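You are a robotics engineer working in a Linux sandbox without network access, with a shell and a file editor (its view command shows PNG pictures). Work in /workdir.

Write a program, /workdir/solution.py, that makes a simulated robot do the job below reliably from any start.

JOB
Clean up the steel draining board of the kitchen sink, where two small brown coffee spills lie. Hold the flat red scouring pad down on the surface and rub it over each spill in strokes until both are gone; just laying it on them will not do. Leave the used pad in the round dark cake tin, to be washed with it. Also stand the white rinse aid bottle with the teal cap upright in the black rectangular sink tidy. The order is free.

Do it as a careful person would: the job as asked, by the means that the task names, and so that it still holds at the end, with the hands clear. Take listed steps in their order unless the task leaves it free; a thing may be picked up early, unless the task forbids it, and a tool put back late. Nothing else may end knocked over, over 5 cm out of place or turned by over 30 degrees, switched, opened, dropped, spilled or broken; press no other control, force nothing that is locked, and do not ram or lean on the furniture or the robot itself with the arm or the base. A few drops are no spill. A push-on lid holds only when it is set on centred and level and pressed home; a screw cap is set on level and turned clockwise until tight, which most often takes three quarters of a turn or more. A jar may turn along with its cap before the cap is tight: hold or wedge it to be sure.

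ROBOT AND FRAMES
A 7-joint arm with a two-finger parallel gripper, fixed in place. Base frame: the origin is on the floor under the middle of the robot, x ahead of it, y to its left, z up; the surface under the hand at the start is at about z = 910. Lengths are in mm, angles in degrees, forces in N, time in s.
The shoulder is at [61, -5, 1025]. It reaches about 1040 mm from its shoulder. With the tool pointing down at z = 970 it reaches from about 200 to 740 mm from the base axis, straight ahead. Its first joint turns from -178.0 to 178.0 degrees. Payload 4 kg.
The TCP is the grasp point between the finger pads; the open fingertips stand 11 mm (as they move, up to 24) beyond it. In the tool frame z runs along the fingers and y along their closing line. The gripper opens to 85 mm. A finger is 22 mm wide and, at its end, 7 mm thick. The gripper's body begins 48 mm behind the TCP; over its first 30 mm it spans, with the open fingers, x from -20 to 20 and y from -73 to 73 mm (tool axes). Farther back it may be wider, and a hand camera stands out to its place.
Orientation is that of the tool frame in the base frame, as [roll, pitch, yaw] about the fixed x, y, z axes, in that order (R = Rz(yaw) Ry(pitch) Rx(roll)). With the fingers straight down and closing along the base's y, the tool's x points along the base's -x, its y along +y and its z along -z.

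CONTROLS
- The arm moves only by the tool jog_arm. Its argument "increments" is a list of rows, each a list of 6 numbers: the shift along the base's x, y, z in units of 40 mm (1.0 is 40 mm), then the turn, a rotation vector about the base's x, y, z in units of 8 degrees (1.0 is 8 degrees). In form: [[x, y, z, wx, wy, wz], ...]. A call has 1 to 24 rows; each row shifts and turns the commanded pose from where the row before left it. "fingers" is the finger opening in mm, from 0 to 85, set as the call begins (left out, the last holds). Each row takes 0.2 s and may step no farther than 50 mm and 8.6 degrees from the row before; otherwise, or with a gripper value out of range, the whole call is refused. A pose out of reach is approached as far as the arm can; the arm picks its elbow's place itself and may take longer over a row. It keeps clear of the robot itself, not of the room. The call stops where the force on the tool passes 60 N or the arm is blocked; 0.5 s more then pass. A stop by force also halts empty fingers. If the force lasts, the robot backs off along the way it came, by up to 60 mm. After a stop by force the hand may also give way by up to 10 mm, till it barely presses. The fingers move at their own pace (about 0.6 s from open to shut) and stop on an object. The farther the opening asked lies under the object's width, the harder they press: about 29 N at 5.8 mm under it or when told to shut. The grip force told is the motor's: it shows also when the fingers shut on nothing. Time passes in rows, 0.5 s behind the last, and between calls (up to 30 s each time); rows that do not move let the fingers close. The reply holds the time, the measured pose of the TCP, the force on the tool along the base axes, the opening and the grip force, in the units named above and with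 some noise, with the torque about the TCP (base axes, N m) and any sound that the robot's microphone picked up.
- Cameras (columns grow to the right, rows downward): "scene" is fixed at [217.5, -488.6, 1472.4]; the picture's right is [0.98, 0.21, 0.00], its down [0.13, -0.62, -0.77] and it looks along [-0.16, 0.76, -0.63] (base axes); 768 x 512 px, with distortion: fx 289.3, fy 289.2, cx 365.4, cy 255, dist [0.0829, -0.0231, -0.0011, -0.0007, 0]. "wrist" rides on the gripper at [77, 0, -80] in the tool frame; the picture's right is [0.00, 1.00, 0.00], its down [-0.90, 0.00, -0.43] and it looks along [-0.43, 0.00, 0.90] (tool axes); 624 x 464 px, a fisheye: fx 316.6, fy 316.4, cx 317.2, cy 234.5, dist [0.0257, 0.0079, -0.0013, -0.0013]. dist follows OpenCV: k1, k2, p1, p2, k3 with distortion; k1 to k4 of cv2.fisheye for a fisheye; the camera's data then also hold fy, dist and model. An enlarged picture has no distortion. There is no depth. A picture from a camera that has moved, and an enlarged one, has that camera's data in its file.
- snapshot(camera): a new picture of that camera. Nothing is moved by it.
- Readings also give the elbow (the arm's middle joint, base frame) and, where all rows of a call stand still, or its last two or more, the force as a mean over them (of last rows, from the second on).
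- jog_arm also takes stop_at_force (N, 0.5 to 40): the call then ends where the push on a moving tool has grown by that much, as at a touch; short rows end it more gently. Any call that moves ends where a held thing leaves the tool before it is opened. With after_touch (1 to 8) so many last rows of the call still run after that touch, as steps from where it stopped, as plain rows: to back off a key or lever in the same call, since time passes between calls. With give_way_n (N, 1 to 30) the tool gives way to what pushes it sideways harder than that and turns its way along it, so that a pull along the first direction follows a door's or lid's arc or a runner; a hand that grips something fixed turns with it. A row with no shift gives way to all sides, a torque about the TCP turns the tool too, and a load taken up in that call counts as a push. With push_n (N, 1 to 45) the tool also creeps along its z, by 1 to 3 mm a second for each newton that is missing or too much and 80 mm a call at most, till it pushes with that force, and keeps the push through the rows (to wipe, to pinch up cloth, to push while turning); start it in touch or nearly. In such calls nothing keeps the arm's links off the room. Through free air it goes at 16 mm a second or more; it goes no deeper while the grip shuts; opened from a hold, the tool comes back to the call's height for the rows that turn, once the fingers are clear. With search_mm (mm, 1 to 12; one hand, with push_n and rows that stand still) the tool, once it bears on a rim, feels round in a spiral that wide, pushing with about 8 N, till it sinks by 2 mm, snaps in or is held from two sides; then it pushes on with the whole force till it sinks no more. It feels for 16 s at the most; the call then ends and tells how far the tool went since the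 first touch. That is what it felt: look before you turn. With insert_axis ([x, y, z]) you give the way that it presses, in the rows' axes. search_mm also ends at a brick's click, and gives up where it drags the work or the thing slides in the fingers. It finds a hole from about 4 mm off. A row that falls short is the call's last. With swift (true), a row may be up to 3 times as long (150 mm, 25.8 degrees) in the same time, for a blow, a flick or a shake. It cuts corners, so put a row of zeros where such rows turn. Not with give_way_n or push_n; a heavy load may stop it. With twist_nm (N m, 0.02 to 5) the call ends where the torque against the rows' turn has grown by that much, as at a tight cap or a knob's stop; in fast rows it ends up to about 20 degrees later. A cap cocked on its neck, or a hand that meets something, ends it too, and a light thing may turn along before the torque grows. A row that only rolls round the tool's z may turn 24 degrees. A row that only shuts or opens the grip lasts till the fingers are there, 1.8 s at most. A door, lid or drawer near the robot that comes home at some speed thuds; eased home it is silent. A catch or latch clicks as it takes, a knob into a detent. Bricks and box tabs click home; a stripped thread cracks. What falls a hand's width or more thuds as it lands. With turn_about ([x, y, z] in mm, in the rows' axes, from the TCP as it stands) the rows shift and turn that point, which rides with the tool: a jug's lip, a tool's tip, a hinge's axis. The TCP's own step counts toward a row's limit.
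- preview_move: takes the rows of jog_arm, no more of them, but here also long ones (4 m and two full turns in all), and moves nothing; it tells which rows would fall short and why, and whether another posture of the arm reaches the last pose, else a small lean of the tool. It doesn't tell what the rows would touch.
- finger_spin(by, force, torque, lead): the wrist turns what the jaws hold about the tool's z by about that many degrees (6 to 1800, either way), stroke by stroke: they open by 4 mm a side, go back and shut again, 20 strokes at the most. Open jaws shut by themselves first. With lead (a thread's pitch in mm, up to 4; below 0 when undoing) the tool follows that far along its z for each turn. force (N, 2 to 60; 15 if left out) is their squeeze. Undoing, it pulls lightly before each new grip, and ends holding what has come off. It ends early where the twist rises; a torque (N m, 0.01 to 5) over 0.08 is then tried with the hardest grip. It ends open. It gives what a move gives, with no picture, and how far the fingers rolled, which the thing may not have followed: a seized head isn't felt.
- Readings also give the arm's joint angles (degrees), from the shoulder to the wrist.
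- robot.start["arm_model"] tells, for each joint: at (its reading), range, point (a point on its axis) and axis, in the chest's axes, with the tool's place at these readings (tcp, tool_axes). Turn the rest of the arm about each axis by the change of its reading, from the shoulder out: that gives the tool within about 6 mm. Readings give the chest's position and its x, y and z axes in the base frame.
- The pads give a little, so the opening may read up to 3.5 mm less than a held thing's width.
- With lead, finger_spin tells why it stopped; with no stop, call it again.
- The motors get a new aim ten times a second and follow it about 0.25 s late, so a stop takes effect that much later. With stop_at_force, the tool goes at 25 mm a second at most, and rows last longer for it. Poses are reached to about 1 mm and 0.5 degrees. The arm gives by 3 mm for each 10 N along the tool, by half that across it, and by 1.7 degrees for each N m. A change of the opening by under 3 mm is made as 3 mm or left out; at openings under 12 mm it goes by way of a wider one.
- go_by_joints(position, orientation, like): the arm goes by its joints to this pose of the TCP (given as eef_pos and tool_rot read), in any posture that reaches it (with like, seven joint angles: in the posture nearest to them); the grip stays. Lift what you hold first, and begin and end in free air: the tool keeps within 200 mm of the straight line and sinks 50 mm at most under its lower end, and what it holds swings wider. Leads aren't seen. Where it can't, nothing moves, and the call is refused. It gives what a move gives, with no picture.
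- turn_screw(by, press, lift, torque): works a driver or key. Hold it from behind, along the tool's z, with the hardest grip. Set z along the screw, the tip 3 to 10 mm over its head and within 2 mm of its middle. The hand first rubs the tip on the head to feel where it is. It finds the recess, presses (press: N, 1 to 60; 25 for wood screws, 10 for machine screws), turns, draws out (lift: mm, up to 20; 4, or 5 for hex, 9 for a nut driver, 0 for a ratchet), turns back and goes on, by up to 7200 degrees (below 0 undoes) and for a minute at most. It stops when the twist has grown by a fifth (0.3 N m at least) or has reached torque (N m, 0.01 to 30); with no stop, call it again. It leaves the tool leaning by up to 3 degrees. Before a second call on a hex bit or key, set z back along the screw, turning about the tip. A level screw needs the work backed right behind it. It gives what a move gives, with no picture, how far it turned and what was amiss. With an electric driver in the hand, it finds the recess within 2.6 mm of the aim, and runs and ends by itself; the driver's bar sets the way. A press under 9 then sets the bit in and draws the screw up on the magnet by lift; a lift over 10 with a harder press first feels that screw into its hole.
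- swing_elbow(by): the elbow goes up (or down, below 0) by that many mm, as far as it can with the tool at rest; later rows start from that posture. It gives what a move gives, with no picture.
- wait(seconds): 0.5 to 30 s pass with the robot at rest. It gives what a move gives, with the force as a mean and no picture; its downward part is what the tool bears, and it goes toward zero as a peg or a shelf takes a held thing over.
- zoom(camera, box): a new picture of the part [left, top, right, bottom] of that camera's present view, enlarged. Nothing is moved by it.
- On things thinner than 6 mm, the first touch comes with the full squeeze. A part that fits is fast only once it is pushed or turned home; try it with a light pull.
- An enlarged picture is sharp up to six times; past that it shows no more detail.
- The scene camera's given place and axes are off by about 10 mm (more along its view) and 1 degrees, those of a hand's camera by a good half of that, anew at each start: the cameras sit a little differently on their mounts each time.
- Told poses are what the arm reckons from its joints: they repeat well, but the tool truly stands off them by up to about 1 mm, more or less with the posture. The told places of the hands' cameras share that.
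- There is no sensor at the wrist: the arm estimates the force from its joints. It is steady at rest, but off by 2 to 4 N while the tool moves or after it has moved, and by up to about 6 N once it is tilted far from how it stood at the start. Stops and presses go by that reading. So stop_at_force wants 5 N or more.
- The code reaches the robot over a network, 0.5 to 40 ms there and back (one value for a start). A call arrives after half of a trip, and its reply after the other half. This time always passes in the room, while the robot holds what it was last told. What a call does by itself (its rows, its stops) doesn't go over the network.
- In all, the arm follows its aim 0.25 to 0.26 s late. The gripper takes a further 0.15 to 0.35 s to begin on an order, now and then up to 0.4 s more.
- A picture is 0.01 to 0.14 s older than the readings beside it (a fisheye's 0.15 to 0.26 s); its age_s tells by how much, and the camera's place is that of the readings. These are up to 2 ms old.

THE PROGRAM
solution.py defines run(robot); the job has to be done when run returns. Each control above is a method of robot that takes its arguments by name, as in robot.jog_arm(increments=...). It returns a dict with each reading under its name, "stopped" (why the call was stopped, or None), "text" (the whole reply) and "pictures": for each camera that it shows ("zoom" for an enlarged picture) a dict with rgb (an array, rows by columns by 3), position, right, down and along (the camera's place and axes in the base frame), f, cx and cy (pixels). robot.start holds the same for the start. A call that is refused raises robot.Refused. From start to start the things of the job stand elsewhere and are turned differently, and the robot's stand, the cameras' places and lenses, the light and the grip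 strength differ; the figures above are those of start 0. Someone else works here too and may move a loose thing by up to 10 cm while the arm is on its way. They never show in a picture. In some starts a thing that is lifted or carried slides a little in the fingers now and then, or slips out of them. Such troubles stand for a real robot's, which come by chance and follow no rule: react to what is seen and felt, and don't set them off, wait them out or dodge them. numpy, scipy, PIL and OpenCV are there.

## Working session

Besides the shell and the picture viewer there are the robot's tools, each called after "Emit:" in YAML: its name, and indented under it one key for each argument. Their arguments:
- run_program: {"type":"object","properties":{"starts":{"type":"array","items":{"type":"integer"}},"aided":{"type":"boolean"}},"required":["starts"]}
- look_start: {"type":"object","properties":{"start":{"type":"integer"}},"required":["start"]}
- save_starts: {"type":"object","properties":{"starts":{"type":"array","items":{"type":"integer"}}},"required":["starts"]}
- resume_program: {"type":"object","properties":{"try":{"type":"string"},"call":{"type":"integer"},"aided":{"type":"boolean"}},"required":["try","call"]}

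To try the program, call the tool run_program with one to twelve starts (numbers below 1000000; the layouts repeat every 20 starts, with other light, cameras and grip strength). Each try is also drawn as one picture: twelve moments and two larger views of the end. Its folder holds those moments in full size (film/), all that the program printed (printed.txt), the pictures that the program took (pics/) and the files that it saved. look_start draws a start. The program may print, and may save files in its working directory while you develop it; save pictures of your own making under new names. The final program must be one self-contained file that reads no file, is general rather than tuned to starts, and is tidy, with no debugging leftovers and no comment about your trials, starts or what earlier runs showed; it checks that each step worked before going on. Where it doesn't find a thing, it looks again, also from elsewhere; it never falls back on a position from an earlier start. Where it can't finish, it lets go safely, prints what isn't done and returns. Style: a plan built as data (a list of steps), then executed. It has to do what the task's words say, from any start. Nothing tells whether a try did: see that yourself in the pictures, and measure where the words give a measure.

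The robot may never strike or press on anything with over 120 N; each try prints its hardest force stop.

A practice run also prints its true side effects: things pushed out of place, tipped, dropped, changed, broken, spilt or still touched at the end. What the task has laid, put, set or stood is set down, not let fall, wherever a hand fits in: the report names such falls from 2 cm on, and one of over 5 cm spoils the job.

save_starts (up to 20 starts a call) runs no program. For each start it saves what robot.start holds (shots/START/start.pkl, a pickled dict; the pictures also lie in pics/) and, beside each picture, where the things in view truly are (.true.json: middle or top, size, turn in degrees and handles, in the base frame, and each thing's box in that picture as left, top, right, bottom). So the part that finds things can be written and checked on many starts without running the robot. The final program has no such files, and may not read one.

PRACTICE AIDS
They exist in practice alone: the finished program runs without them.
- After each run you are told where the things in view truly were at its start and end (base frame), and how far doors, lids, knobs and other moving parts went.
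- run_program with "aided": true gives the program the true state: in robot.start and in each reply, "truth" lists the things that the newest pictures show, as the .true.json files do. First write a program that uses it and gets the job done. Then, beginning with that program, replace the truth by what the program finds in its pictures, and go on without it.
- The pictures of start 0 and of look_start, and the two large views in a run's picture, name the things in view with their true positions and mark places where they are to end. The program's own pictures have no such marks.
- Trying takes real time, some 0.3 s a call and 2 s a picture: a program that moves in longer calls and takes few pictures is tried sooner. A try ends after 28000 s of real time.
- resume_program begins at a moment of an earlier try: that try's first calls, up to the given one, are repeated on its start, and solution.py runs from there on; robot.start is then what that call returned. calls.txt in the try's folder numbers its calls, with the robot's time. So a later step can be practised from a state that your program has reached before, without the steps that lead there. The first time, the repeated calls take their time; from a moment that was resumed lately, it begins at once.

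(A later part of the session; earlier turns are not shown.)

Emit:
run_program:
  starts: [21,22,29,30,36,37,39,24,27,31,32,34]
  aided: true

```text
start 21: the program ran to its end; ended at 208 s after 160 calls; force stops 0; side effects: none; picture: runs/013_start21/film.png
truly, at the start (base frame, mm): rinse aid bottle middle [431.0, 540.0, 994.0], turned 141.0 degrees; scouring pad middle [508.0, 130.0, 913.0], turned 180.0 degrees; cake tin top [722.0, 339.0, 915.0], turned 180.0 degrees; sink tidy middle [701.0, 102.0, 958.0], turned 68.0 degrees
truly, at the end (base frame, mm): rinse aid bottle middle [690.0, 78.0, 996.0], turned 92.0 degrees; scouring pad middle [723.0, 336.0, 920.0]; cake tin top [716.0, 335.0, 915.0], turned 179.0 degrees; lid middle [690.0, 78.0, 1075.0], turned 92.0 degrees; sink tidy middle [701.0, 102.0, 958.0], turned 68.0 degrees; soap dispenser pump middle [862.0, 20.0, 1071.0], slid to -0.0 (shut 0.0, open 13.0); cake tin middle [716.0, 334.0, 949.0], turned 179.0 degrees; soap dispenser middle [862.0, 10.0, 981.0], turned -90.0 degrees; hand gel bottle middle [975.0, 0.0, 1166.0], turned -90.0 degrees
truly, parts that move: soap dispenser pump slides from 0 (shut) to 13 (open) mm: -0 at the start, -0 to -0 on the way, -0 at the end; kitchen sink tap spout turns from 0 (shut) to 60 (open) degrees: 0 at the start, 0 to 0 on the way, 0 at the end
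The job is done.

start 22: the program ran to its end; ended at 234 s after 175 calls; force stops 0; side effects: none; picture: runs/013_start22/film.png
truly, at the start (base frame, mm): rinse aid bottle middle [440.0, 540.0, 994.0], turned -141.0 degrees; scouring pad middle [508.0, 80.0, 913.0], turned 180.0 degrees; cake tin top [722.0, 289.0, 915.0], turned 180.0 degrees; sink tidy middle [715.0, 47.0, 958.0], turned 18.0 degrees
truly, at the end (base frame, mm): rinse aid bottle middle [687.0, 39.0, 996.0], turned 168.0 degrees; scouring pad middle [729.0, 293.0, 920.0]; cake tin top [719.0, 288.0, 915.0], turned 180.0 degrees; lid middle [687.0, 39.0, 1075.0], turned 168.0 degrees; sink tidy middle [715.0, 47.0, 958.0], turned 18.0 degrees; cake tin middle [719.0, 287.0, 949.0], turned 180.0 degrees; soap dispenser pump middle [862.0, -30.0, 1071.0], slid to -0.0 (shut 0.0, open 13.0); soap dispenser middle [862.0, -40.0, 981.0], turned -90.0 degrees
truly, parts that move: soap dispenser pump slides from 0 (shut) to 13 (open) mm: -0 at the start, -0 to -0 on the way, -0 at the end; kitchen sink tap spout turns from 0 (shut) to 60 (open) degrees: 0 at the start, 0 to 0 on the way, 0 at the end
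Trying to leave the pad in the cake tin: the fingers did not get hold of it
The job is done.

start 29: the program ran to its end; ended at 213 s after 160 calls; force stops 0; side effects: none; picture: runs/013_start29/film.png
truly, at the start (base frame, mm): rinse aid bottle middle [397.0, 624.0, 994.0], turned -68.0 degrees; scouring pad middle [508.0, 30.0, 913.0], turned 180.0 degrees; cake tin top [722.0, 240.0, 915.0], turned 180.0 degrees; lid middle [397.0, 624.0, 1073.0], turned -68.0 degrees
truly, at the end (base frame, mm): rinse aid bottle middle [727.0, -7.0, 996.0], turned -130.0 degrees; scouring pad middle [727.0, 241.0, 920.0]; cake tin top [718.0, 239.0, 915.0], turned -180.0 degrees; lid middle [727.0, -7.0, 1075.0], turned -130.0 degrees; cake tin middle [718.0, 238.0, 949.0], turned -180.0 degrees; sink tidy middle [729.0, -35.0, 958.0], turned -87.0 degrees; soap dispenser pump middle [862.0, -80.0, 1071.0], slid to -0.0 (shut 0.0, open 13.0)
truly, parts that move: soap dispenser pump slides from 0 (shut) to 13 (open) mm: -0 at the start, -0 to -0 on the way, -0 at the end; kitchen sink tap spout turns from 0 (shut) to 60 (open) degrees: 0 at the start, 0 to 0 on the way, 0 at the end
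The job is done.

start 30: the program ran to its end; ended at 390 s after 342 calls; force stops 0; side effects: none; picture: runs/013_start30/film.png
truly, at the start (base frame, mm): rinse aid bottle middle [669.0, 590.0, 994.0], turned -65.0 degrees; sink tidy top [820.0, 120.0, 912.0], turned 180.0 degrees; scouring pad middle [575.0, 129.0, 913.0], turned -116.0 degrees; cake tin top [772.0, 339.0, 915.0], turned 180.0 degrees
truly, at the end (base frame, mm): rinse aid bottle middle [819.0, 123.0, 996.0], turned -100.0 degrees; scouring pad middle [775.0, 340.0, 920.0]; cake tin top [766.0, 335.0, 915.0], turned 179.0 degrees; lid middle [819.0, 123.0, 1075.0], turned -100.0 degrees; sink tidy middle [793.0, 120.0, 958.0], turned 180.0 degrees; soap dispenser pump middle [912.0, 19.0, 1071.0], slid to -0.0 (shut 0.0, open 13.0); cake tin middle [766.0, 334.0, 949.0], turned 179.0 degrees
truly, parts that move: soap dispenser pump slides from 0 (shut) to 13 (open) mm: -0 at the start, -0 to -0 on the way, -0 at the end; kitchen sink tap spout turns from 0 (shut) to 60 (open) degrees: 0 at the start, 0 to 0 on the way, 0 at the end; kitchen window catch turns from 0 (shut) to 90 (open) degrees: 0 at the start, 0 to 0 on the way, 0 at the end
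Trying to stand the rinse aid bottle in the sink tidy: the bottle is not to be seen
Trying to stand the rinse aid bottle in the sink tidy: the bottle is not to be seen
Trying to stand the rinse aid bottle in the sink tidy: the bottle is not to be seen
Trying to have the bottle still standing in the tidy: the bottle is not to be seen
Not done: stand the rinse aid bottle in the sink tidy
Not done: have the bottle still standing in the tidy

start 36: the program ran to its end; ended at 236 s after 171 calls; force stops 0; side effects: none; picture: runs/013_start36/film.png
truly, at the start (base frame, mm): rinse aid bottle middle [528.0, 390.0, 994.0], turned -33.0 degrees; scouring pad middle [558.0, 80.0, 913.0], turned 180.0 degrees; cake tin top [772.0, 289.0, 915.0], turned 180.0 degrees; lid middle [528.0, 390.0, 1073.0], turned -33.0 degrees
truly, at the end (base frame, mm): rinse aid bottle middle [742.0, 47.0, 996.0], turned -69.0 degrees; scouring pad middle [772.0, 289.0, 920.0]; cake tin top [763.0, 284.0, 915.0], turned 179.0 degrees; lid middle [742.0, 47.0, 1075.0], turned -69.0 degrees; sink tidy middle [750.0, 20.0, 958.0], turned -73.0 degrees; cake tin middle [763.0, 283.0, 949.0], turned 179.0 degrees; soap dispenser pump middle [912.0, -31.0, 1071.0], slid to -0.0 (shut 0.0, open 13.0)
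truly, parts that move: soap dispenser pump slides from 0 (shut) to 13 (open) mm: -0 at the start, -0 to -0 on the way, -0 at the end; kitchen sink tap spout turns from 0 (shut) to 60 (open) degrees: 0 at the start, 0 to 0 on the way, 0 at the end
The job is done.

start 37: the program ran to its end; ended at 257 s after 210 calls; force stops 0; side effects: scourer was dropped, not set down; scouring pad was let fall 20 cm into its place; picture: runs/013_start37/film.png
truly, at the start (base frame, mm): rinse aid bottle middle [530.0, 454.0, 994.0], turned -100.0 degrees; scouring pad middle [517.0, 20.0, 913.0], turned 107.0 degrees; cake tin top [722.0, 239.0, 915.0], turned 180.0 degrees; sink tidy middle [705.0, -21.0, 958.0], turned 16.0 degrees
truly, at the end (base frame, mm): rinse aid bottle middle [676.0, -26.0, 996.0], turned -146.0 degrees; scouring pad middle [866.0, 320.0, 916.0]; cake tin top [720.0, 239.0, 915.0], turned -180.0 degrees; lid middle [676.0, -26.0, 1075.0], turned -146.0 degrees; cake tin middle [720.0, 237.0, 949.0], turned -180.0 degrees; sink tidy middle [705.0, -21.0, 958.0], turned 16.0 degrees; soap dispenser pump middle [862.0, -80.0, 1071.0], slid to -0.0 (shut 0.0, open 13.0)
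truly, parts that move: soap dispenser pump slides from 0 (shut) to 13 (open) mm: -0 at the start, -0 to -0 on the way, -0 at the end; kitchen sink tap spout turns from 0 (shut) to 60 (open) degrees: 0 at the start, 0 to 0 on the way, 0 at the end
Trying to leave the pad in the cake tin: the pad is not to be seen lying free
Trying to leave the pad in the cake tin: the pad is not to be seen lying free
Trying to leave the pad in the cake tin: the pad is not to be seen lying free
Not done: leave the pad in the cake tin

start 39: the program ran to its end; ended at 261 s after 212 calls; force stops 0; side effects: none; picture: runs/013_start39/film.png
truly, at the start (base frame, mm): rinse aid bottle middle [455.0, 624.0, 994.0], turned 157.0 degrees; sink tidy top [769.0, -58.0, 913.0], turned 173.0 degrees; scouring pad middle [490.0, 26.0, 913.0], turned -82.0 degrees; cake tin top [729.0, 170.0, 913.0], turned 90.0 degrees; sink tidy middle [741.0, -55.0, 959.0], turned 173.0 degrees
truly, at the end (base frame, mm): rinse aid bottle middle [760.0, -85.0, 997.0], turned 99.0 degrees; scouring pad middle [735.0, 173.0, 918.0]; cake tin top [728.0, 170.0, 913.0], turned 90.0 degrees; lid middle [760.0, -87.0, 1076.0], turned 99.0 degrees; cake tin middle [728.0, 170.0, 947.0], turned 90.0 degrees; sink tidy middle [742.0, -56.0, 959.0], turned 173.0 degrees; soap dispenser pump middle [862.0, -80.0, 1071.0], slid to -0.0 (shut 0.0, open 13.0)
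truly, parts that move: soap dispenser pump slides from 0 (shut) to 13 (open) mm: -0 at the start, -0 to -0 on the way, -0 at the end; kitchen sink tap spout turns from 0 (shut) to 60 (open) degrees: 0 at the start, 0 to 0 on the way, 0 at the end; kitchen sink tap lever turns from 0 (shut) to 40 (open) degrees: -0 at the start, -0 to -0 on the way, -0 at the end
The job is done.

start 24: the program ran to its end; ended at 205 s after 154 calls; force stops 0; side effects: none; picture: runs/013_start24/film.png
truly, at the start (base frame, mm): rinse aid bottle middle [347.0, 464.0, 994.0], turned -97.0 degrees; scouring pad middle [558.0, 80.0, 913.0], turned 180.0 degrees; cake tin top [772.0, 289.0, 915.0], turned 180.0 degrees; lid middle [347.0, 464.0, 1073.0], turned -97.0 degrees
truly, at the end (base frame, mm): rinse aid bottle middle [743.0, 18.0, 996.0], turned -153.0 degrees; scouring pad middle [778.0, 291.0, 920.0]; cake tin top [768.0, 288.0, 915.0], turned -180.0 degrees; lid middle [743.0, 18.0, 1075.0], turned -153.0 degrees; sink tidy middle [771.0, 22.0, 958.0], turned 3.0 degrees; cake tin middle [768.0, 287.0, 949.0], turned -180.0 degrees; soap dispenser pump middle [912.0, -31.0, 1071.0], slid to -0.0 (shut 0.0, open 13.0)
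truly, parts that move: soap dispenser pump slides from 0 (shut) to 13 (open) mm: -0 at the start, -0 to -0 on the way, -0 at the end; kitchen sink tap spout turns from 0 (shut) to 60 (open) degrees: 0 at the start, 0 to 0 on the way, 0 at the end; cutlery top drawer slides from 0 (shut) to 390 (open) mm: 0 at the start, 0 to 0 on the way, 0 at the end; kitchen window catch turns from 0 (shut) to 90 (open) degrees: 0 at the start, 0 to 0 on the way, 0 at the end
The job is done.

start 27: the program ran to its end; ended at 211 s after 152 calls; force stops 0; side effects: none; picture: runs/013_start27/film.png
truly, at the start (base frame, mm): rinse aid bottle middle [434.0, 473.0, 994.0], turned -11.0 degrees; scouring pad middle [506.0, 48.0, 913.0], turned 95.0 degrees; cake tin top [722.0, 240.0, 915.0], turned 180.0 degrees; sink tidy middle [704.0, -39.0, 958.0], turned 158.0 degrees
truly, at the end (base frame, mm): rinse aid bottle middle [726.0, -49.0, 996.0], turned -67.0 degrees; scouring pad middle [725.0, 240.0, 920.0]; cake tin top [716.0, 237.0, 915.0], turned -180.0 degrees; lid middle [726.0, -49.0, 1075.0], turned -67.0 degrees; cake tin middle [716.0, 236.0, 949.0], turned -180.0 degrees; sink tidy middle [704.0, -39.0, 958.0], turned 158.0 degrees; soap dispenser pump middle [862.0, -80.0, 1071.0], slid to -0.0 (shut 0.0, open 13.0)
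truly, parts that move: soap dispenser pump slides from 0 (shut) to 13 (open) mm: -0 at the start, -0 to -0 on the way, -0 at the end; kitchen sink tap spout turns from 0 (shut) to 60 (open) degrees: 0 at the start, 0 to 0 on the way, 0 at the end; kitchen sink tap lever turns from 0 (shut) to 40 (open) degrees: -0 at the start, -0 to -0 on the way, -0 at the end
The job is done.

start 31: the program ran to its end; ended at 209 s after 154 calls; force stops 0; side effects: none; picture: runs/013_start31/film.png
truly, at the start (base frame, mm): rinse aid bottle middle [429.0, 593.0, 994.0], turned 170.0 degrees; sink tidy top [732.0, 69.0, 912.0], turned -162.0 degrees; scouring pad middle [525.0, 87.0, 913.0], turned -65.0 degrees; cake tin top [722.0, 289.0, 915.0], turned 180.0 degrees; lid middle [429.0, 593.0, 1073.0], turned 170.0 degrees; cake tin middle [722.0, 288.0, 949.0], turned 180.0 degrees; sink tidy middle [706.0, 60.0, 958.0], turned -162.0 degrees
truly, at the end (base frame, mm): rinse aid bottle middle [726.0, 87.0, 996.0], turned 116.0 degrees; scouring pad middle [726.0, 290.0, 920.0]; cake tin top [717.0, 286.0, 915.0], turned 179.0 degrees; lid middle [726.0, 87.0, 1075.0], turned 116.0 degrees; sink tidy middle [706.0, 60.0, 958.0], turned -162.0 degrees; cake tin middle [717.0, 285.0, 949.0], turned 179.0 degrees; soap dispenser pump middle [862.0, -30.0, 1071.0], slid to -0.0 (shut 0.0, open 13.0); soap dispenser middle [862.0, -40.0, 981.0], turned -90.0 degrees
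truly, parts that move: soap dispenser pump slides from 0 (shut) to 13 (open) mm: -0 at the start, -0 to -0 on the way, -0 at the end; kitchen sink tap spout turns from 0 (shut) to 60 (open) degrees: 0 at the start, 0 to 0 on the way, 0 at the end
The job is done.

start 32: the program ran to its end; ended at 201 s after 154 calls; force stops 0; side effects: none; picture: runs/013_start32/film.png
truly, at the start (base frame, mm): rinse aid bottle middle [405.0, 465.0, 994.0], turned -147.0 degrees; scouring pad middle [508.0, 80.0, 913.0], turned 180.0 degrees; cake tin top [722.0, 289.0, 915.0], turned 180.0 degrees; lid middle [405.0, 465.0, 1073.0], turned -147.0 degrees
truly, at the end (base frame, mm): rinse aid bottle middle [692.0, 34.0, 996.0], turned 162.0 degrees; scouring pad middle [728.0, 293.0, 920.0]; cake tin top [719.0, 288.0, 915.0], turned 180.0 degrees; lid middle [692.0, 34.0, 1075.0], turned 162.0 degrees; sink tidy middle [701.0, 7.0, 958.0], turned -75.0 degrees; cake tin middle [719.0, 287.0, 949.0], turned 180.0 degrees; soap dispenser pump middle [862.0, -30.0, 1071.0], slid to -0.0 (shut 0.0, open 13.0); soap dispenser middle [862.0, -40.0, 981.0], turned -90.0 degrees
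truly, parts that move: soap dispenser pump slides from 0 (shut) to 13 (open) mm: -0 at the start, -0 to -0 on the way, -0 at the end; kitchen sink tap spout turns from 0 (shut) to 60 (open) degrees: 0 at the start, 0 to 0 on the way, 0 at the end
The job is done.

start 34: the program ran to its end; ended at 214 s after 154 calls; force stops 0; side effects: none; picture: runs/013_start34/film.png
truly, at the start (base frame, mm): rinse aid bottle middle [328.0, 518.0, 994.0], turned -142.0 degrees; scouring pad middle [558.0, 130.0, 913.0], turned 180.0 degrees; cake tin top [772.0, 340.0, 915.0], turned 180.0 degrees
truly, at the end (base frame, mm): rinse aid bottle middle [800.0, 100.0, 996.0], turned 163.0 degrees; scouring pad middle [774.0, 341.0, 920.0]; cake tin top [764.0, 335.0, 915.0], turned 179.0 degrees; lid middle [800.0, 100.0, 1075.0], turned 163.0 degrees; sink tidy middle [776.0, 103.0, 958.0], turned 174.0 degrees; soap dispenser pump middle [912.0, 20.0, 1071.0], slid to -0.0 (shut 0.0, open 13.0); cake tin middle [764.0, 334.0, 949.0], turned 179.0 degrees
truly, parts that move: soap dispenser pump slides from 0 (shut) to 13 (open) mm: -0 at the start, -0 to -0 on the way, -0 at the end; kitchen sink tap spout turns from 0 (shut) to 60 (open) degrees: 0 at the start, 0 to 0 on the way, 0 at the end; kitchen window catch turns from 0 (shut) to 90 (open) degrees: 0 at the start, 0 to 0 on the way, 0 at the end
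The job is done.
```

```bash
cd /workdir; cat > dev/L.sh <<'E'
#!/bin/sh
# compact log: run_dir from to
awk -v a=$2 -v b=$3 '{ if ($1 ~ /^[0-9]+$/) n=$1; if (n>=a && n<=b) print }' /workdir/runs/$1/log.txt | grep -v -E '^[0-9]+ jog 1  t' | sed -e 's/array//g' -e 's/np.float64//g' -e 's/ q \[[-0-9, ]*\]//' -e 's/\.0\([],]\)/\1/g' | cut -c1-${4:-230}
E
chmod +x dev/L.sh; dev/L.sh 013_start37 128 165 260; echo; dev/L.sh 013_start22 120 150
```

```text
128 snap [('rinse aid', [676, -26, 996], -146, 0), ('scouring ', [517, 66, 913], [[562, -9, 910], [571, 135, 910], [473, 144, 916], [464, -4, 916]], None), ('sink tidy', [705, -21, 958], 16, 0), ('cake tin', [722, 238, 949], 180, 2)]
## pad None <516.9,67.2 yaw 88 s 0.55>
129 jog 4 {'push_n': 12.0} t 172.0 p [502.6, 69, 919.5] r [-179, 0, -94] F [0.3, 1.5, 9] w 86.4 2.9  
130 jog 6 {'fingers': 0, 'push_n': 12.0} t 175.1 p [506.6, 69, 935.2] r [-178, 0, -94] F [6.5, 1.2, 15.4] w 6.8 17.8  
131 jog 4  t 176.3 p [499.1, 68.9, 965.6] r [-180, 0, -94] F [0.5, -0.5, 0.1] w 5.9 17.1  
## pinch 5.9
132 jog 4  t 177.7 p [499.3, 69.3, 1019.7] r [-180, 0, -94] F [-0.8, 1, 0.7] w 5.9 16.1  
134 snap [('rinse aid', [676, -26, 996], -146, 0), ('scouring ', [500, 66, 997], [[517, -7, 958], [525, 139, 963], [467, 127, 1012], [458, 6, 1015]], None), ('sink tidy', [705, -21, 958], 16, 0), ('cake tin', [722, 238, 949], 180, 2)]
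135 jog 8  t 180.5 p [517.4, 164.6, 1100.2] r [-168, 0, -70] F [-0.5, 0.9, 0.3] w 5.9 16.9  
137 snap [('rinse aid', [676, -26, 996], -146, 0), ('scouring ', [523, 164, 1078], [[507, 90, 1089], [576, 107, 1044], [521, 243, 1049], [466, 204, 1087]], None), ('cake tin', [722, 238, 949], 180, 2), ('sink tidy', [705, -21, 958], 16, 0)]
## track <722.2,238.6 yaw 6 s 0.43> None
138 jog 8  t 183.3 p [694.4, 228, 1100.2] r [-166, 0, -70] F [-0.9, 0.4, -0.7] w 5.9 16.2  
139 jog 7  t 185.2 p [693.7, 229, 1008.7] r [-168, 0, -70] F [0.5, -1.6, 0.8] w 5.9 16.2  
141 snap [('rinse aid', [676, -26, 996], -146, 0), ('scouring ', [700, 228, 988], [[684, 155, 998], [752, 172, 954], [697, 308, 958], [642, 269, 996]], None), ('cake tin', [722, 238, 949], 180, 2), ('sink tidy', [705, -21, 958], 16, 0)]
142 jog 2 {'stop_at_force': 8} t 189.1 p [693.6, 228.6, 944.5] r [-168, 0, -70] F [-1.6, 0.5, 3.8] w 5.9 16.6  
143 jog 4 {'fingers': 40} t 190.8 p [693.7, 228.6, 944.6] r [-168, 0, -70] F [0.2, 0.7, 2] w 40.5 0.7  
145 snap [('rinse aid', [676, -26, 996], -146, 0), ('scouring ', [713, 232, 930], [[695, 148, 930], [785, 184, 922], [730, 318, 930], [642, 279, 942]], None), ('cake tin', [720, 237, 949], -180, 2), ('sink tidy', [705, -21, 958], 16, 0)]
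146 jog 14  t 194.8 p [694.3, 228.1, 1134.6] r [-162, 0, -70] F [-0.9, -0.6, 0.1] w 40.5 1.8  
147 jog 10 {'fingers': 85} t 197.3 p [631.9, 238.6, 1169.2] r [180, -30, 0] F [0.5, 0.8, 1] w 85.3 0.1  
149 snap [('rinse aid', [676, -26, 996], -146, 0), ('scouring ', [866, 320, 916], [[821, 244, 921], [919, 249, 921], [911, 397, 918], [813, 392, 918]], None), ('cake tin', [720, 237, 949], -180, 2), ('sink tidy', [705, -21, 958], 16, 0)]
## track <717.1,237.7 yaw 10 s 0.54> <679.9,-23.2 yaw 15 s 0.53>
## in tin [(np.int64(0), np.int64(1940))]
150 jog 4 {'fingers': 85} t 199.6 p [559.6, 140.3, 1220.4] r [180, -25, 0] F [0.6, 0.5, 0.2] w 85.3 0.0  
152 snap [('rinse aid', [676, -26, 996], -146, 0), ('scouring ', [866, 320, 916], [[821, 244, 921], [919, 249, 921], [911, 397, 918], [813, 392, 918]], None), ('cake tin', [720, 237, 949], -180, 2), ('sink tidy', [705, -21, 958], 16, 0)]
153 jog 5 {'fingers': 85} t 201.9 p [650.5, 29.3, 1190] r [180, -25, 0] F [-1.8, 0, 0.3] w 85.3 0.1  
155 snap [('rinse aid', [676, -26, 996], -146, 0), ('scouring ', [866, 320, 916], [[821, 244, 921], [919, 249, 921], [911, 397, 918], [813, 392, 918]], None), ('sink tidy', [705, -21, 958], 16, 0), ('cake tin', [720, 237, 949], -180, 2)]
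156 jog 7 {'fingers': 85} t 204.6 p [640, 240.1, 1190.4] r [-180, -25, 15] F [-1, 0.7, 1] w 85.3 0.1  
158 snap [('rinse aid', [676, -26, 996], -146, 0), ('scouring ', [866, 320, 916], [[821, 244, 921], [919, 249, 921], [911, 397, 918], [813, 392, 918]], None), ('cake tin', [720, 237, 949], -180, 2), ('sink tidy', [705, -21, 958], 16, 0)]
159 jog 10 {'fingers': 85} t 208.1 p [480.1, -60.2, 1229.4] r [180, -35, -10] F [-0.5, 0.5, -1.1] w 85.3 0.1  
161 snap [('rinse aid', [676, -26, 996], -146, 0), ('scouring ', [866, 320, 916], [[821, 244, 921], [919, 249, 921], [911, 397, 918], [813, 392, 918]], None), ('sink tidy', [705, -21, 958], 16, 0)]
162 jog 11 {'fingers': 85} t 211.9 p [480.1, 299.2, 1231] r [180, -35, 10] F [0.1, 0, 0.3] w 85.3 0.0  
164 snap [('rinse aid', [676, -26, 996], -146, 0), ('scouring ', [866, 320, 916], [[821, 244, 921], [919, 249, 921], [911, 397, 918], [813, 392, 918]], None), ('cake tin', [720, 237, 949], -180, 2)]
## Trying to leave the pad in the cake tin: the pad is not to be seen lying free
165 jog 3  t 213.8 p [480.2, 299.1, 1231.1] r [180, -35, 10] F [0.2, -0.1, 0.5] w 85.3 0.0  

120 jog 12 {'fingers': 85} t 165.7 p [513.3, 126, 1134.6] r [180, 0, -88] F [0.4, 0.4, -0.1] w 84.9 0.1  
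121 jog 3 {'fingers': 85} t 166.8 p [513.5, 125.6, 1030.1] r [-180, 0, -88] F [1.9, -0.4, 1.6] w 84.9 0.0  
123 snap [('rinse aid', [687, 39, 996], 168, 0), ('scouring ', [529, 127, 912], [[482, 51, 916], [580, 54, 916], [576, 202, 916], [479, 199, 916]], None), ('sink tidy', [715, 47, 958], 18, 0), ('cake tin', [722, 288, 949], 180, 2)
## pad 1030 <530.7,127.4 yaw -88 s 1.00>
124 jog 2 {'fingers': 85} t 168.6 p [514, 127.3, 962.4] r [180, 0, -88] F [0, -0.6, -2.4] w 84.9 0.1  
126 snap [('rinse aid', [687, 39, 996], 168, 0), ('scouring ', [529, 127, 912], [[482, 51, 916], [580, 54, 916], [576, 202, 916], [479, 199, 916]], None), ('sink tidy', [715, 47, 958], 18, 0), ('cake tin', [722, 288, 949], 180, 2)
## pad 962 <530.6,126.6 yaw -88 s 0.62>
127 jog 14 {'stop_at_force': 5} t 170.7 p [513.2, 126.9, 954.3] r [180, 0, -88] F [1, 0, -0.6] w 84.9 0.0 stopped in row 4: the force on the tool changed by as much a 
129 snap [('rinse aid', [687, 39, 996], 168, 0), ('scouring ', [529, 127, 912], [[482, 51, 916], [580, 54, 916], [576, 202, 916], [479, 199, 916]], None), ('sink tidy', [715, 47, 958], 18, 0), ('cake tin', [722, 288, 949], 180, 2)
## pad None <530.5,126.5 yaw -88 s 0.62>
130 jog 4 {'push_n': 12.0} t 172.9 p [513.8, 126.8, 935.7] r [180, 0, -88] F [0, -0.2, 0] w 84.9 0.1  
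131 jog 6 {'fingers': 0, 'push_n': 12.0} t 179.4 p [514.9, 127.3, 935.5] r [-180, 0, -88] F [0, -0.6, 11.6] w 0.0 12.8  
## Trying to leave the pad in the cake tin: the fingers did not get hold of it
132 jog 3  t 180.6 p [514.9, 127.2, 935.6] r [-180, 0, -88] F [0, -0.7, 11.8] w 0.0 12.8  
133 jog 6  t 181.6 p [513.5, 127, 1003.9] r [-180, 0, -88] F [0, -0.4, 1.2] w 0.0 0.0 stopped in row 3: the held thing left the tool; the commande 
134 jog 4  t 182.9 p [514.2, 127.2, 1135.7] r [-180, 0, -88] F [-0.1, 0.1, -1] w 0.0 0.0  
135 jog 12 {'fingers': 85} t 185.8 p [631.7, 286.3, 1170.4] r [180, -30, 0] F [1.4, 2, -1.1] w 84.9 0.1  
137 snap [('rinse aid', [687, 39, 996], 168, 0), ('scouring ', [526, 127, 912], [[480, 51, 916], [578, 54, 916], [573, 202, 916], [475, 199, 916]], None), ('cake tin', [722, 288, 949], 180, 2), ('sink tidy', [715, 47, 958], 18, 0)
## track <722.5,287.7 yaw -2 s 0.58> <688.6,40.8 yaw 19 s 0.60>
## in tin []
138 jog 5 {'fingers': 85} t 188.2 p [559.9, 140.2, 1219.5] r [180, -25, 0] F [0.2, 0.5, -1.3] w 84.9 0.1  
140 snap [('rinse aid', [687, 39, 996], 168, 0), ('scouring ', [526, 127, 912], [[480, 51, 916], [578, 54, 916], [573, 202, 916], [475, 199, 916]], None), ('sink tidy', [715, 47, 958], 18, 0), ('cake tin', [722, 288, 949], 180, 2)
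141 jog 12 {'fingers': 85} t 191.9 p [511, 125.6, 1136] r [180, 0, -88] F [0.7, 0.2, -0.7] w 84.9 0.1  
142 jog 4 {'fingers': 85} t 193.3 p [511, 125.6, 1029.6] r [-180, 0, -88] F [1.4, 0.9, 0.5] w 84.9 0.1  
144 snap [('rinse aid', [687, 39, 996], 168, 0), ('scouring ', [526, 127, 912], [[480, 51, 916], [578, 54, 916], [573, 202, 916], [475, 199, 916]], None), ('sink tidy', [715, 47, 958], 18, 0), ('cake tin', [722, 288, 949], 180, 2)
## pad 1030 <527.9,127.6 yaw -88 s 1.00>
145 jog 2 {'fingers': 85} t 195.0 p [510.2, 127.4, 962.1] r [-180, 0, -88] F [0.8, 1.3, 0.7] w 84.9 0.1  
147 snap [('rinse aid', [687, 39, 996], 168, 0), ('scouring ', [526, 127, 912], [[480, 51, 916], [578, 54, 916], [573, 202, 916], [475, 199, 916]], None), ('sink tidy', [715, 47, 958], 18, 0), ('cake tin', [722, 288, 949], 180, 2)
## pad 962 <527.6,126.6 yaw -87 s 0.62>
148 jog 14 {'stop_at_force': 5} t 199.0 p [511.1, 126.3, 922.3] r [-179, 0, -88] F [0.6, 2, 1] w 85.2 0.9 stopped in row 13: the force on the tool changed by as much  
150 snap [('rinse aid', [687, 39, 996], 168, 0), ('scouring ', [528, 126, 913], [[482, 51, 916], [580, 56, 910], [574, 201, 910], [477, 199, 916]], None), ('sink tidy', [715, 47, 958], 18, 0), ('cake tin', [722, 288, 949], 180, 2)
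## pad None <527.8,126.8 yaw -86 s 0.55>
```

View /workdir/runs/013_start37/film.png

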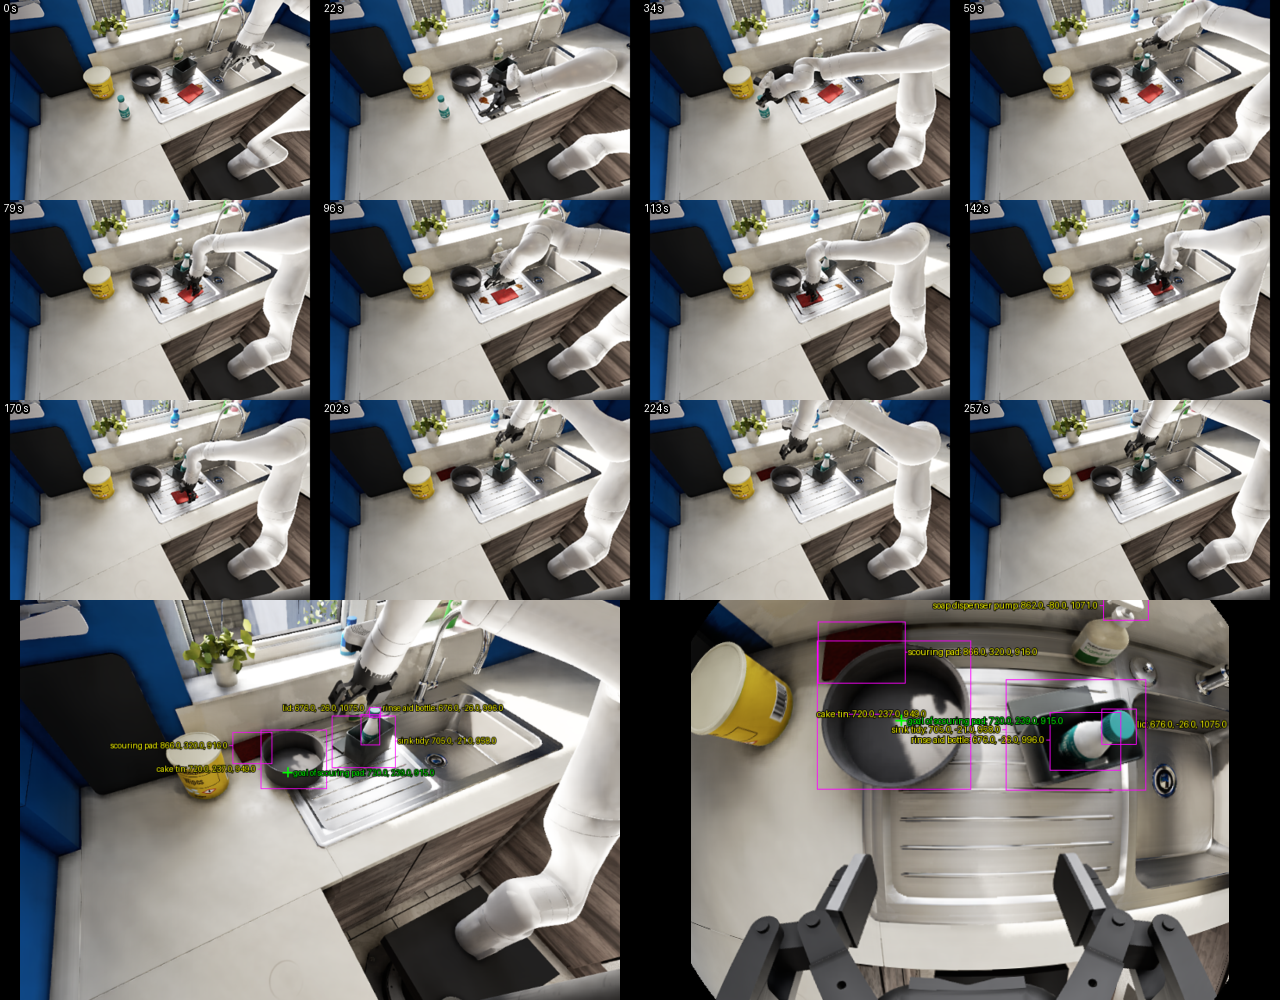

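```bash
cd /workdir; dev/L.sh 013_start39 30 75 200 | sed "s/('scouring.*('sink/('sink/" ; echo; dev/L.sh 013_start31 30 50 200| sed "s/('scouring.*('sink/('sink/"; echo; dev/L.sh 013_start30 38 62 200| sed "s/('scouring.*('sink/('sink/"
```

```text
30 jog 5  t 33.9 p [552, 623.2, 1094.2] r [180, -42, 52] F [-0.8, 0.4, -2.6] w 30.5 28.6  
31 jog 24  t 39.3 p [552.2, -30.5, 1094.6] r [-180, -42, -4] F [0.8, 1, -1.5] w 30.5 28.5  
33 jog 4  t 41.3 p [552.2, -56.5, 1190.9] r [180, -42, -7] F [-0.2, 0.3, -1.7] w 30.5 28.9  
35 snap [('rinse aid', [553, -56, 1122], 93, 0), ('sink tidy', [741, -55, 959], 173, 1), ('cake tin', [729, 170, 947], 90, 1)]
## caps [([ 5.2, -0.1, -4.9])]
## track <727.6,169.0 yaw 5 s 0.47> <766.6,-57.8 yaw 173 s 0.58>
36 jog 9  t 44.6 p [766.2, -58.1, 1189.5] r [180, -42, -5] F [0.1, -0.3, -1.1] w 30.5 28.9  
38 snap [('rinse aid', [767, -58, 1122], 95, 0), ('sink tidy', [741, -55, 959], 173, 1), ('cake tin', [729, 170, 947], 90, 1)]
## caps [([ 6.1, -0.2, -6.5])]
39 jog 3 {'stop_at_force': 7} t 50.0 p [766.9, -57.1, 1089.1] r [-180, -42, -4] F [0.3, -0.7, -0.2] w 30.5 28.7  
40 jog 13 {'stop_at_force': 5} t 52.8 p [767.2, -58.6, 1065.4] r [-180, -42, -5] F [0.1, 0.2, 0.4] w 30.5 28.7 stopped in row 12: the force on the tool changed by as much  
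## foot 913.4000000000001 stopped in row 12: the force on the tool changed by as much as was asked; the commanded pose now lies on the row's line, as far along as the tool got
41 jog 4 {'fingers': 70} t 54.7 p [766.8, -57.8, 1065] r [-180, -42, -5] F [-0.4, 0.4, 1.8] w 70.3 0.1  
42 jog 5  t 56.2 p [766.5, -57.9, 1155.2] r [-180, -42, -5] F [-1.1, -0.1, 0.1] w 70.3 0.1  
43 jog 4 {'fingers': 85} t 57.6 p [635.9, -57.8, 1190.2] r [180, -35, 0] F [1.2, -0.2, 2] w 85.2 0.0  
45 snap [('rinse aid', [768, -59, 997], 95, 1), ('sink tidy', [742, -56, 959], 173, 1), ('cake tin', [729, 170, 947], 90, 1)]
## track <728.7,169.0 yaw 4 s 0.48> <767.9,-60.9 yaw 172 s 0.55>
## bottle <767,-61.7 yaw 0 s 0.00>
46 jog 5 {'fingers': 85} t 60.1 p [469.4, -81.3, 1170.5] r [-180, -25, 0] F [1.7, 0.2, 1.2] w 85.2 0.1  
48 snap [('rinse aid', [768, -59, 997], 95, 1), ('sink tidy', [742, -56, 959], 173, 1), ('cake tin', [729, 170, 947], 90, 1)]
49 jog 3 {'fingers': 85} t 62.0 p [470, 23.9, 1170.4] r [180, -25, 0] F [0.5, -0.7, 0.9] w 85.2 0.1  
51 snap [('rinse aid', [768, -59, 997], 95, 1), ('sink tidy', [742, -56, 959], 173, 1), ('cake tin', [729, 170, 947], 90, 1)]
52 jog 4 {'fingers': 85} t 64.0 p [470.3, 129.6, 1169.6] r [180, -25, 0] F [0.2, -0.4, 1] w 85.2 0.0  
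54 snap [('rinse aid', [768, -59, 997], 95, 1), ('sink tidy', [742, -56, 959], 173, 1)]
## track <728.7,169.0 yaw 4 s 0.48> None
## spills [(([508. , 179.1]), ([570. , 227.1])), (([514. , -78.9]), ([564. , -32.9]))] <490.5,25.9 yaw -83 s 1.00>
## route ((52.764441198697924), [(([490.5,  25.9]), -91), (([490.5,  25.9]), -91), (([529. ,  73.6]), -91), (([529. ,  73.6]), (-98.18529337673579)), (([529. ,  73.6]), (-98.18529337673579))])
55 jog 12 {'fingers': 50.0} t 68.7 p [490.4, 25.6, 1135] r [-180, 0, -91] F [1.9, -0.1, 1.2] w 50.4 0.0  
56 jog 4 {'fingers': 50.0} t 70.0 p [490, 26.5, 1029.8] r [-180, 0, -91] F [-0.4, -1.2, 1.8] w 50.4 0.2  
58 snap [('rinse aid', [768, -59, 997], 95, 1), ('sink tidy', [742, -56, 959], 173, 1), ('cake tin', [729, 170, 947], 90, 1)]
## pad 1030 <490.9,25.3 yaw -83 s 0.95>
59 jog 2 {'fingers': 50.0} t 71.7 p [491.4, 25, 962.3] r [180, 0, -91] F [-0.9, 0, 1.2] w 50.4 0.1  
61 snap [('rinse aid', [768, -59, 997], 95, 1), ('sink tidy', [742, -56, 959], 173, 1), ('cake tin', [729, 170, 947], 90, 1)]
## pad 962 <490.1,25.0 yaw -82 s 0.60>
62 jog 14 {'stop_at_force': 5} t 74.9 p [490.7, 24.6, 934.3] r [180, 0, -90] F [-0.7, -1.3, 4] w 50.4 0.2 stopped in row 10: the force on the tool changed by as much  
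64 snap [('rinse aid', [768, -59, 997], 95, 1), ('sink tidy', [742, -56, 959], 173, 1), ('cake
## pad None <490.4,26.2 yaw -82 s 0.53>
65 jog 4 {'push_n': 10.0} t 77.1 p [490.8, 24.8, 933] r [-180, 0, -90] F [-0.7, -1.6, 9] w 50.9 1.7  
## route ((52.750944800430666), [(([490.8,  24.8]), -90.3), (([490.8,  24.8]), -90.3), (([529. ,  73.6]), -90.3), (([529. ,  73.6]), (-98.4018399856444)), (([529. ,  73.6]), (-98.4018399856444))])
66 jog 8 {'push_n': 10.0} t 79.8 p [528.2, 72.9, 932.6] r [180, 0, -98] F [-0.9, -2.2, 12.1] w 49.2 3.3  
67 jog 3  t 80.8 p [528, 73.9, 1001.3] r [180, 0, -98] F [1.3, -0.5, 0.6] w 47.5 0.0 stopped in row 3: the held thing left the tool; the commande 
70 snap [('rinse aid', [768, -59, 997], 95, 1), ('sink tidy
71 jog 4  t 83.9 p [527.6, 74.2, 1134.9] r [180, 0, -98] F [0.6, -0.4, -1.6] w 50.9 0.0  
72 jog 13 {'fingers': 85} t 87.1 p [450, -50, 1120.3] r [180, -25, 0] F [-0.3, 0, 0.2] w 85.2 0.1  
74 snap [('rinse aid', [768, -59, 997], 95, 1), ('sink tidy', [742, -56, 959], 173, 1), ('cake ti
75 jog 4 {'fingers': 85} t 89.2 p [450.1, 74.9, 1120.2] r [-180, -25, 0] F [-0.4, -0.9, 0.6] w 85.2 0.1  

30 jog 5  t 38.5 p [548.4, 592.7, 1093.3] r [-180, -42, 50] F [0.2, -0.9, -1.4] w 31.0 30.8  
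31 jog 20  t 43.0 p [547.1, 66.9, 1094.5] r [-180, -42, 8] F [0.4, 1.5, -1.6] w 31.0 30.7  
32 jog 4  t 44.4 p [547.5, 66.7, 1189.9] r [180, -42, 8] F [0, -0.2, -1.7] w 31.0 31.1  
34 snap [('rinse aid', [548, 67, 1123], 120, 0), ('sink tidy', [706, 60, 958], -162, 0), ('cake tin', [722, 288, 949], 180, 2)]
## caps [([ 6.4,  0. , -7.2])]
## track <723.6,287.1 yaw -5 s 0.52> <732.9,68.7 yaw -162 s 0.61>
35 jog 8  t 48.1 p [732.7, 68.7, 1191.7] r [180, -42, 6] F [0.6, -0.6, -2.2] w 31.0 30.4  
37 snap [('rinse aid', [733, 69, 1123], 117, 0), ('sink tidy', [706, 60, 958], -162, 0), ('cake tin', [722, 288, 949], 180, 2)]
## caps [([ 7.7, -0. , -8.7])]
38 jog 3 {'stop_at_force': 7} t 53.5 p [732.3, 68.1, 1088.5] r [-180, -42, 6] F [-1.2, 0.2, -0.6] w 31.0 30.7  
39 jog 13 {'stop_at_force': 5} t 56.4 p [732.4, 68.5, 1063.4] r [-180, -42, 6] F [-2.2, 0, 1.5] w 31.0 30.5 stopped in row 12: the force on the tool changed by as much  
## foot 911.4000000000001 stopped in row 12: the force on the tool changed by as much as was asked; the commanded pose now lies on the row's line, as far along as the tool got
40 jog 4 {'fingers': 70} t 58.1 p [732.4, 68.5, 1063.3] r [-180, -42, 6] F [-1.4, 0.1, 3] w 69.5 0.0  
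41 jog 5  t 60.4 p [733.4, 68.8, 1152.1] r [-180, -42, 6] F [0.2, 0.4, -0.5] w 69.5 0.0  
42 jog 4 {'fingers': 85} t 62.4 p [602.3, 68.3, 1191.3] r [-180, -36, 0] F [0.1, 1, 1.6] w 85.3 0.1  
44 snap [('rinse aid', [726, 87, 996], 116, 0), ('sink tidy', [706, 60, 958], -162, 0), ('cake tin', [722, 288, 949], 180, 2)]
## track <723.8,287.5 yaw -7 s 0.51> <733.7,69.1 yaw -163 s 0.57>
## bottle <727.3,86.0 yaw 0 s 0.00>
45 jog 4 {'fingers': 85} t 64.6 p [470.1, 49.2, 1169.3] r [180, -25, 0] F [1.3, 0.4, 1.1] w 85.3 0.1  
47 snap [('rinse aid', [726, 87, 996], 116, 0), ('sink tidy', [706, 60, 958], -162, 0), ('cake tin', [722, 288, 949], 180, 2)]
48 jog 3 {'fingers': 85} t 66.5 p [470, 148.2, 1169.4] r [180, -25, 0] F [0.1, 0.4, 1.7] w 85.3 0.2  
50 snap [('rinse aid', [726, 87, 996], 116, 0), ('sink tidy', [706, 60, 958], -162, 0), ('cake tin', [722, 288, 949], 180, 2)]

38 jog 3 {'stop_at_force': 7} t 52.8 p [820.1, 122.7, 1089.2] r [180, -53, 9] F [-0.2, 1.4, -3.3] w 30.8 22.1  
39 jog 13 {'stop_at_force': 5} t 55.6 p [820.8, 122.5, 1064.7] r [180, -53, 9] F [-0.5, 1, -1.2] w 30.8 21.6 stopped in row 12: the force on the tool changed by as much  
## foot 912.7 stopped in row 12: the force on the tool changed by as much as was asked; the commanded pose now lies on the row's line, as far along as the tool got
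40 jog 4 {'fingers': 70} t 57.6 p [820.8, 122.4, 1064.6] r [-180, -53, 9] F [-0.4, 0.8, 0.3] w 69.5 0.0  
41 jog 5  t 59.1 p [820.2, 122.5, 1154.5] r [180, -53, 9] F [0.6, 1.4, 0.3] w 69.5 0.0  
42 jog 4 {'fingers': 85} t 60.5 p [690.3, 122.2, 1190.8] r [-180, -35, 0] F [-0.5, -0.4, -0.4] w 85.1 0.1  
44 snap [('rinse aid', [819, 123, 996], -100, 0), ('sink tidy', [793, 120, 958], 180, 0), ('cake tin', [772, 338, 949], 180, 2)]
## track <774.2,338.0 yaw 5 s 0.50> <821,121.2 yaw -180 s 0.52>
## bottle None
45 jog 4 {'fingers': 85} t 62.7 p [559.8, 139.4, 1219.5] r [180, -25, 0] F [0.1, -0.3, -0.4] w 85.1 0.0  
47 snap [('rinse aid', [819, 123, 996], -100, 0), ('sink tidy', [793, 120, 958], 180, 0), ('cake tin', [772, 338, 949], 180, 2)]
## track <774.6,338.2 yaw 5 s 0.50> <821.7,121.1 yaw -180 s 0.54>
## bottle None
48 jog 5 {'fingers': 85} t 65.2 p [650.5, 29.6, 1189.8] r [-180, -25, 0] F [0.7, 1.4, -0.4] w 85.1 0.0  
50 snap [('rinse aid', [819, 123, 996], -100, 0), ('sink tidy', [793, 120, 958], 180, 0), ('cake tin', [772, 338, 949], 180, 2)]
## track <774,337.7 yaw 8 s 0.53> <821.3,120.1 yaw -180 s 0.62>
## bottle None
51 jog 7 {'fingers': 85} t 68.0 p [639.5, 239.4, 1189.1] r [180, -25, 15] F [0, -0.2, -1.1] w 85.1 0.0  
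53 snap [('rinse aid', [819, 123, 996], -100, 0), ('sink tidy', [793, 120, 958], 180, 0)]
## track <774.1,340.3 yaw 11 s 0.48> <820.4,123.4 yaw 180 s 0.59>
## bottle None
54 jog 10 {'fingers': 85} t 71.4 p [330.7, 329.3, 1199.4] r [180, -48, 52] F [1.1, 1.1, 1.2] w 85.1 0.2  
56 snap [('rinse aid', [819, 123, 996], -100, 0), ('scouring ', [575, 129, 913], -116, 0)]
57 jog 7 {'fingers': 85} t 74.1 p [539.5, 400.8, 1201.1] r [-180, -45, 42] F [0.1, 1.6, 1.3] w 85.1 0.1  
59 snap [('rinse aid', [819, 123, 996], -100, 0), ('scouring ', [575, 129, 913], -116, 0), ('cake tin', [772, 338, 949], 180, 2)]
60 jog 7 {'fingers': 85} t 76.9 p [329.6, 519.7, 1200.4] r [180, -40, 65] F [-0.3, 0.7, 0.4] w 85.1 0.0  
62 snap [('rinse aid', [819, 123, 996], -100, 0), ('scouring ', [575, 129, 913], -116, 0)]
```

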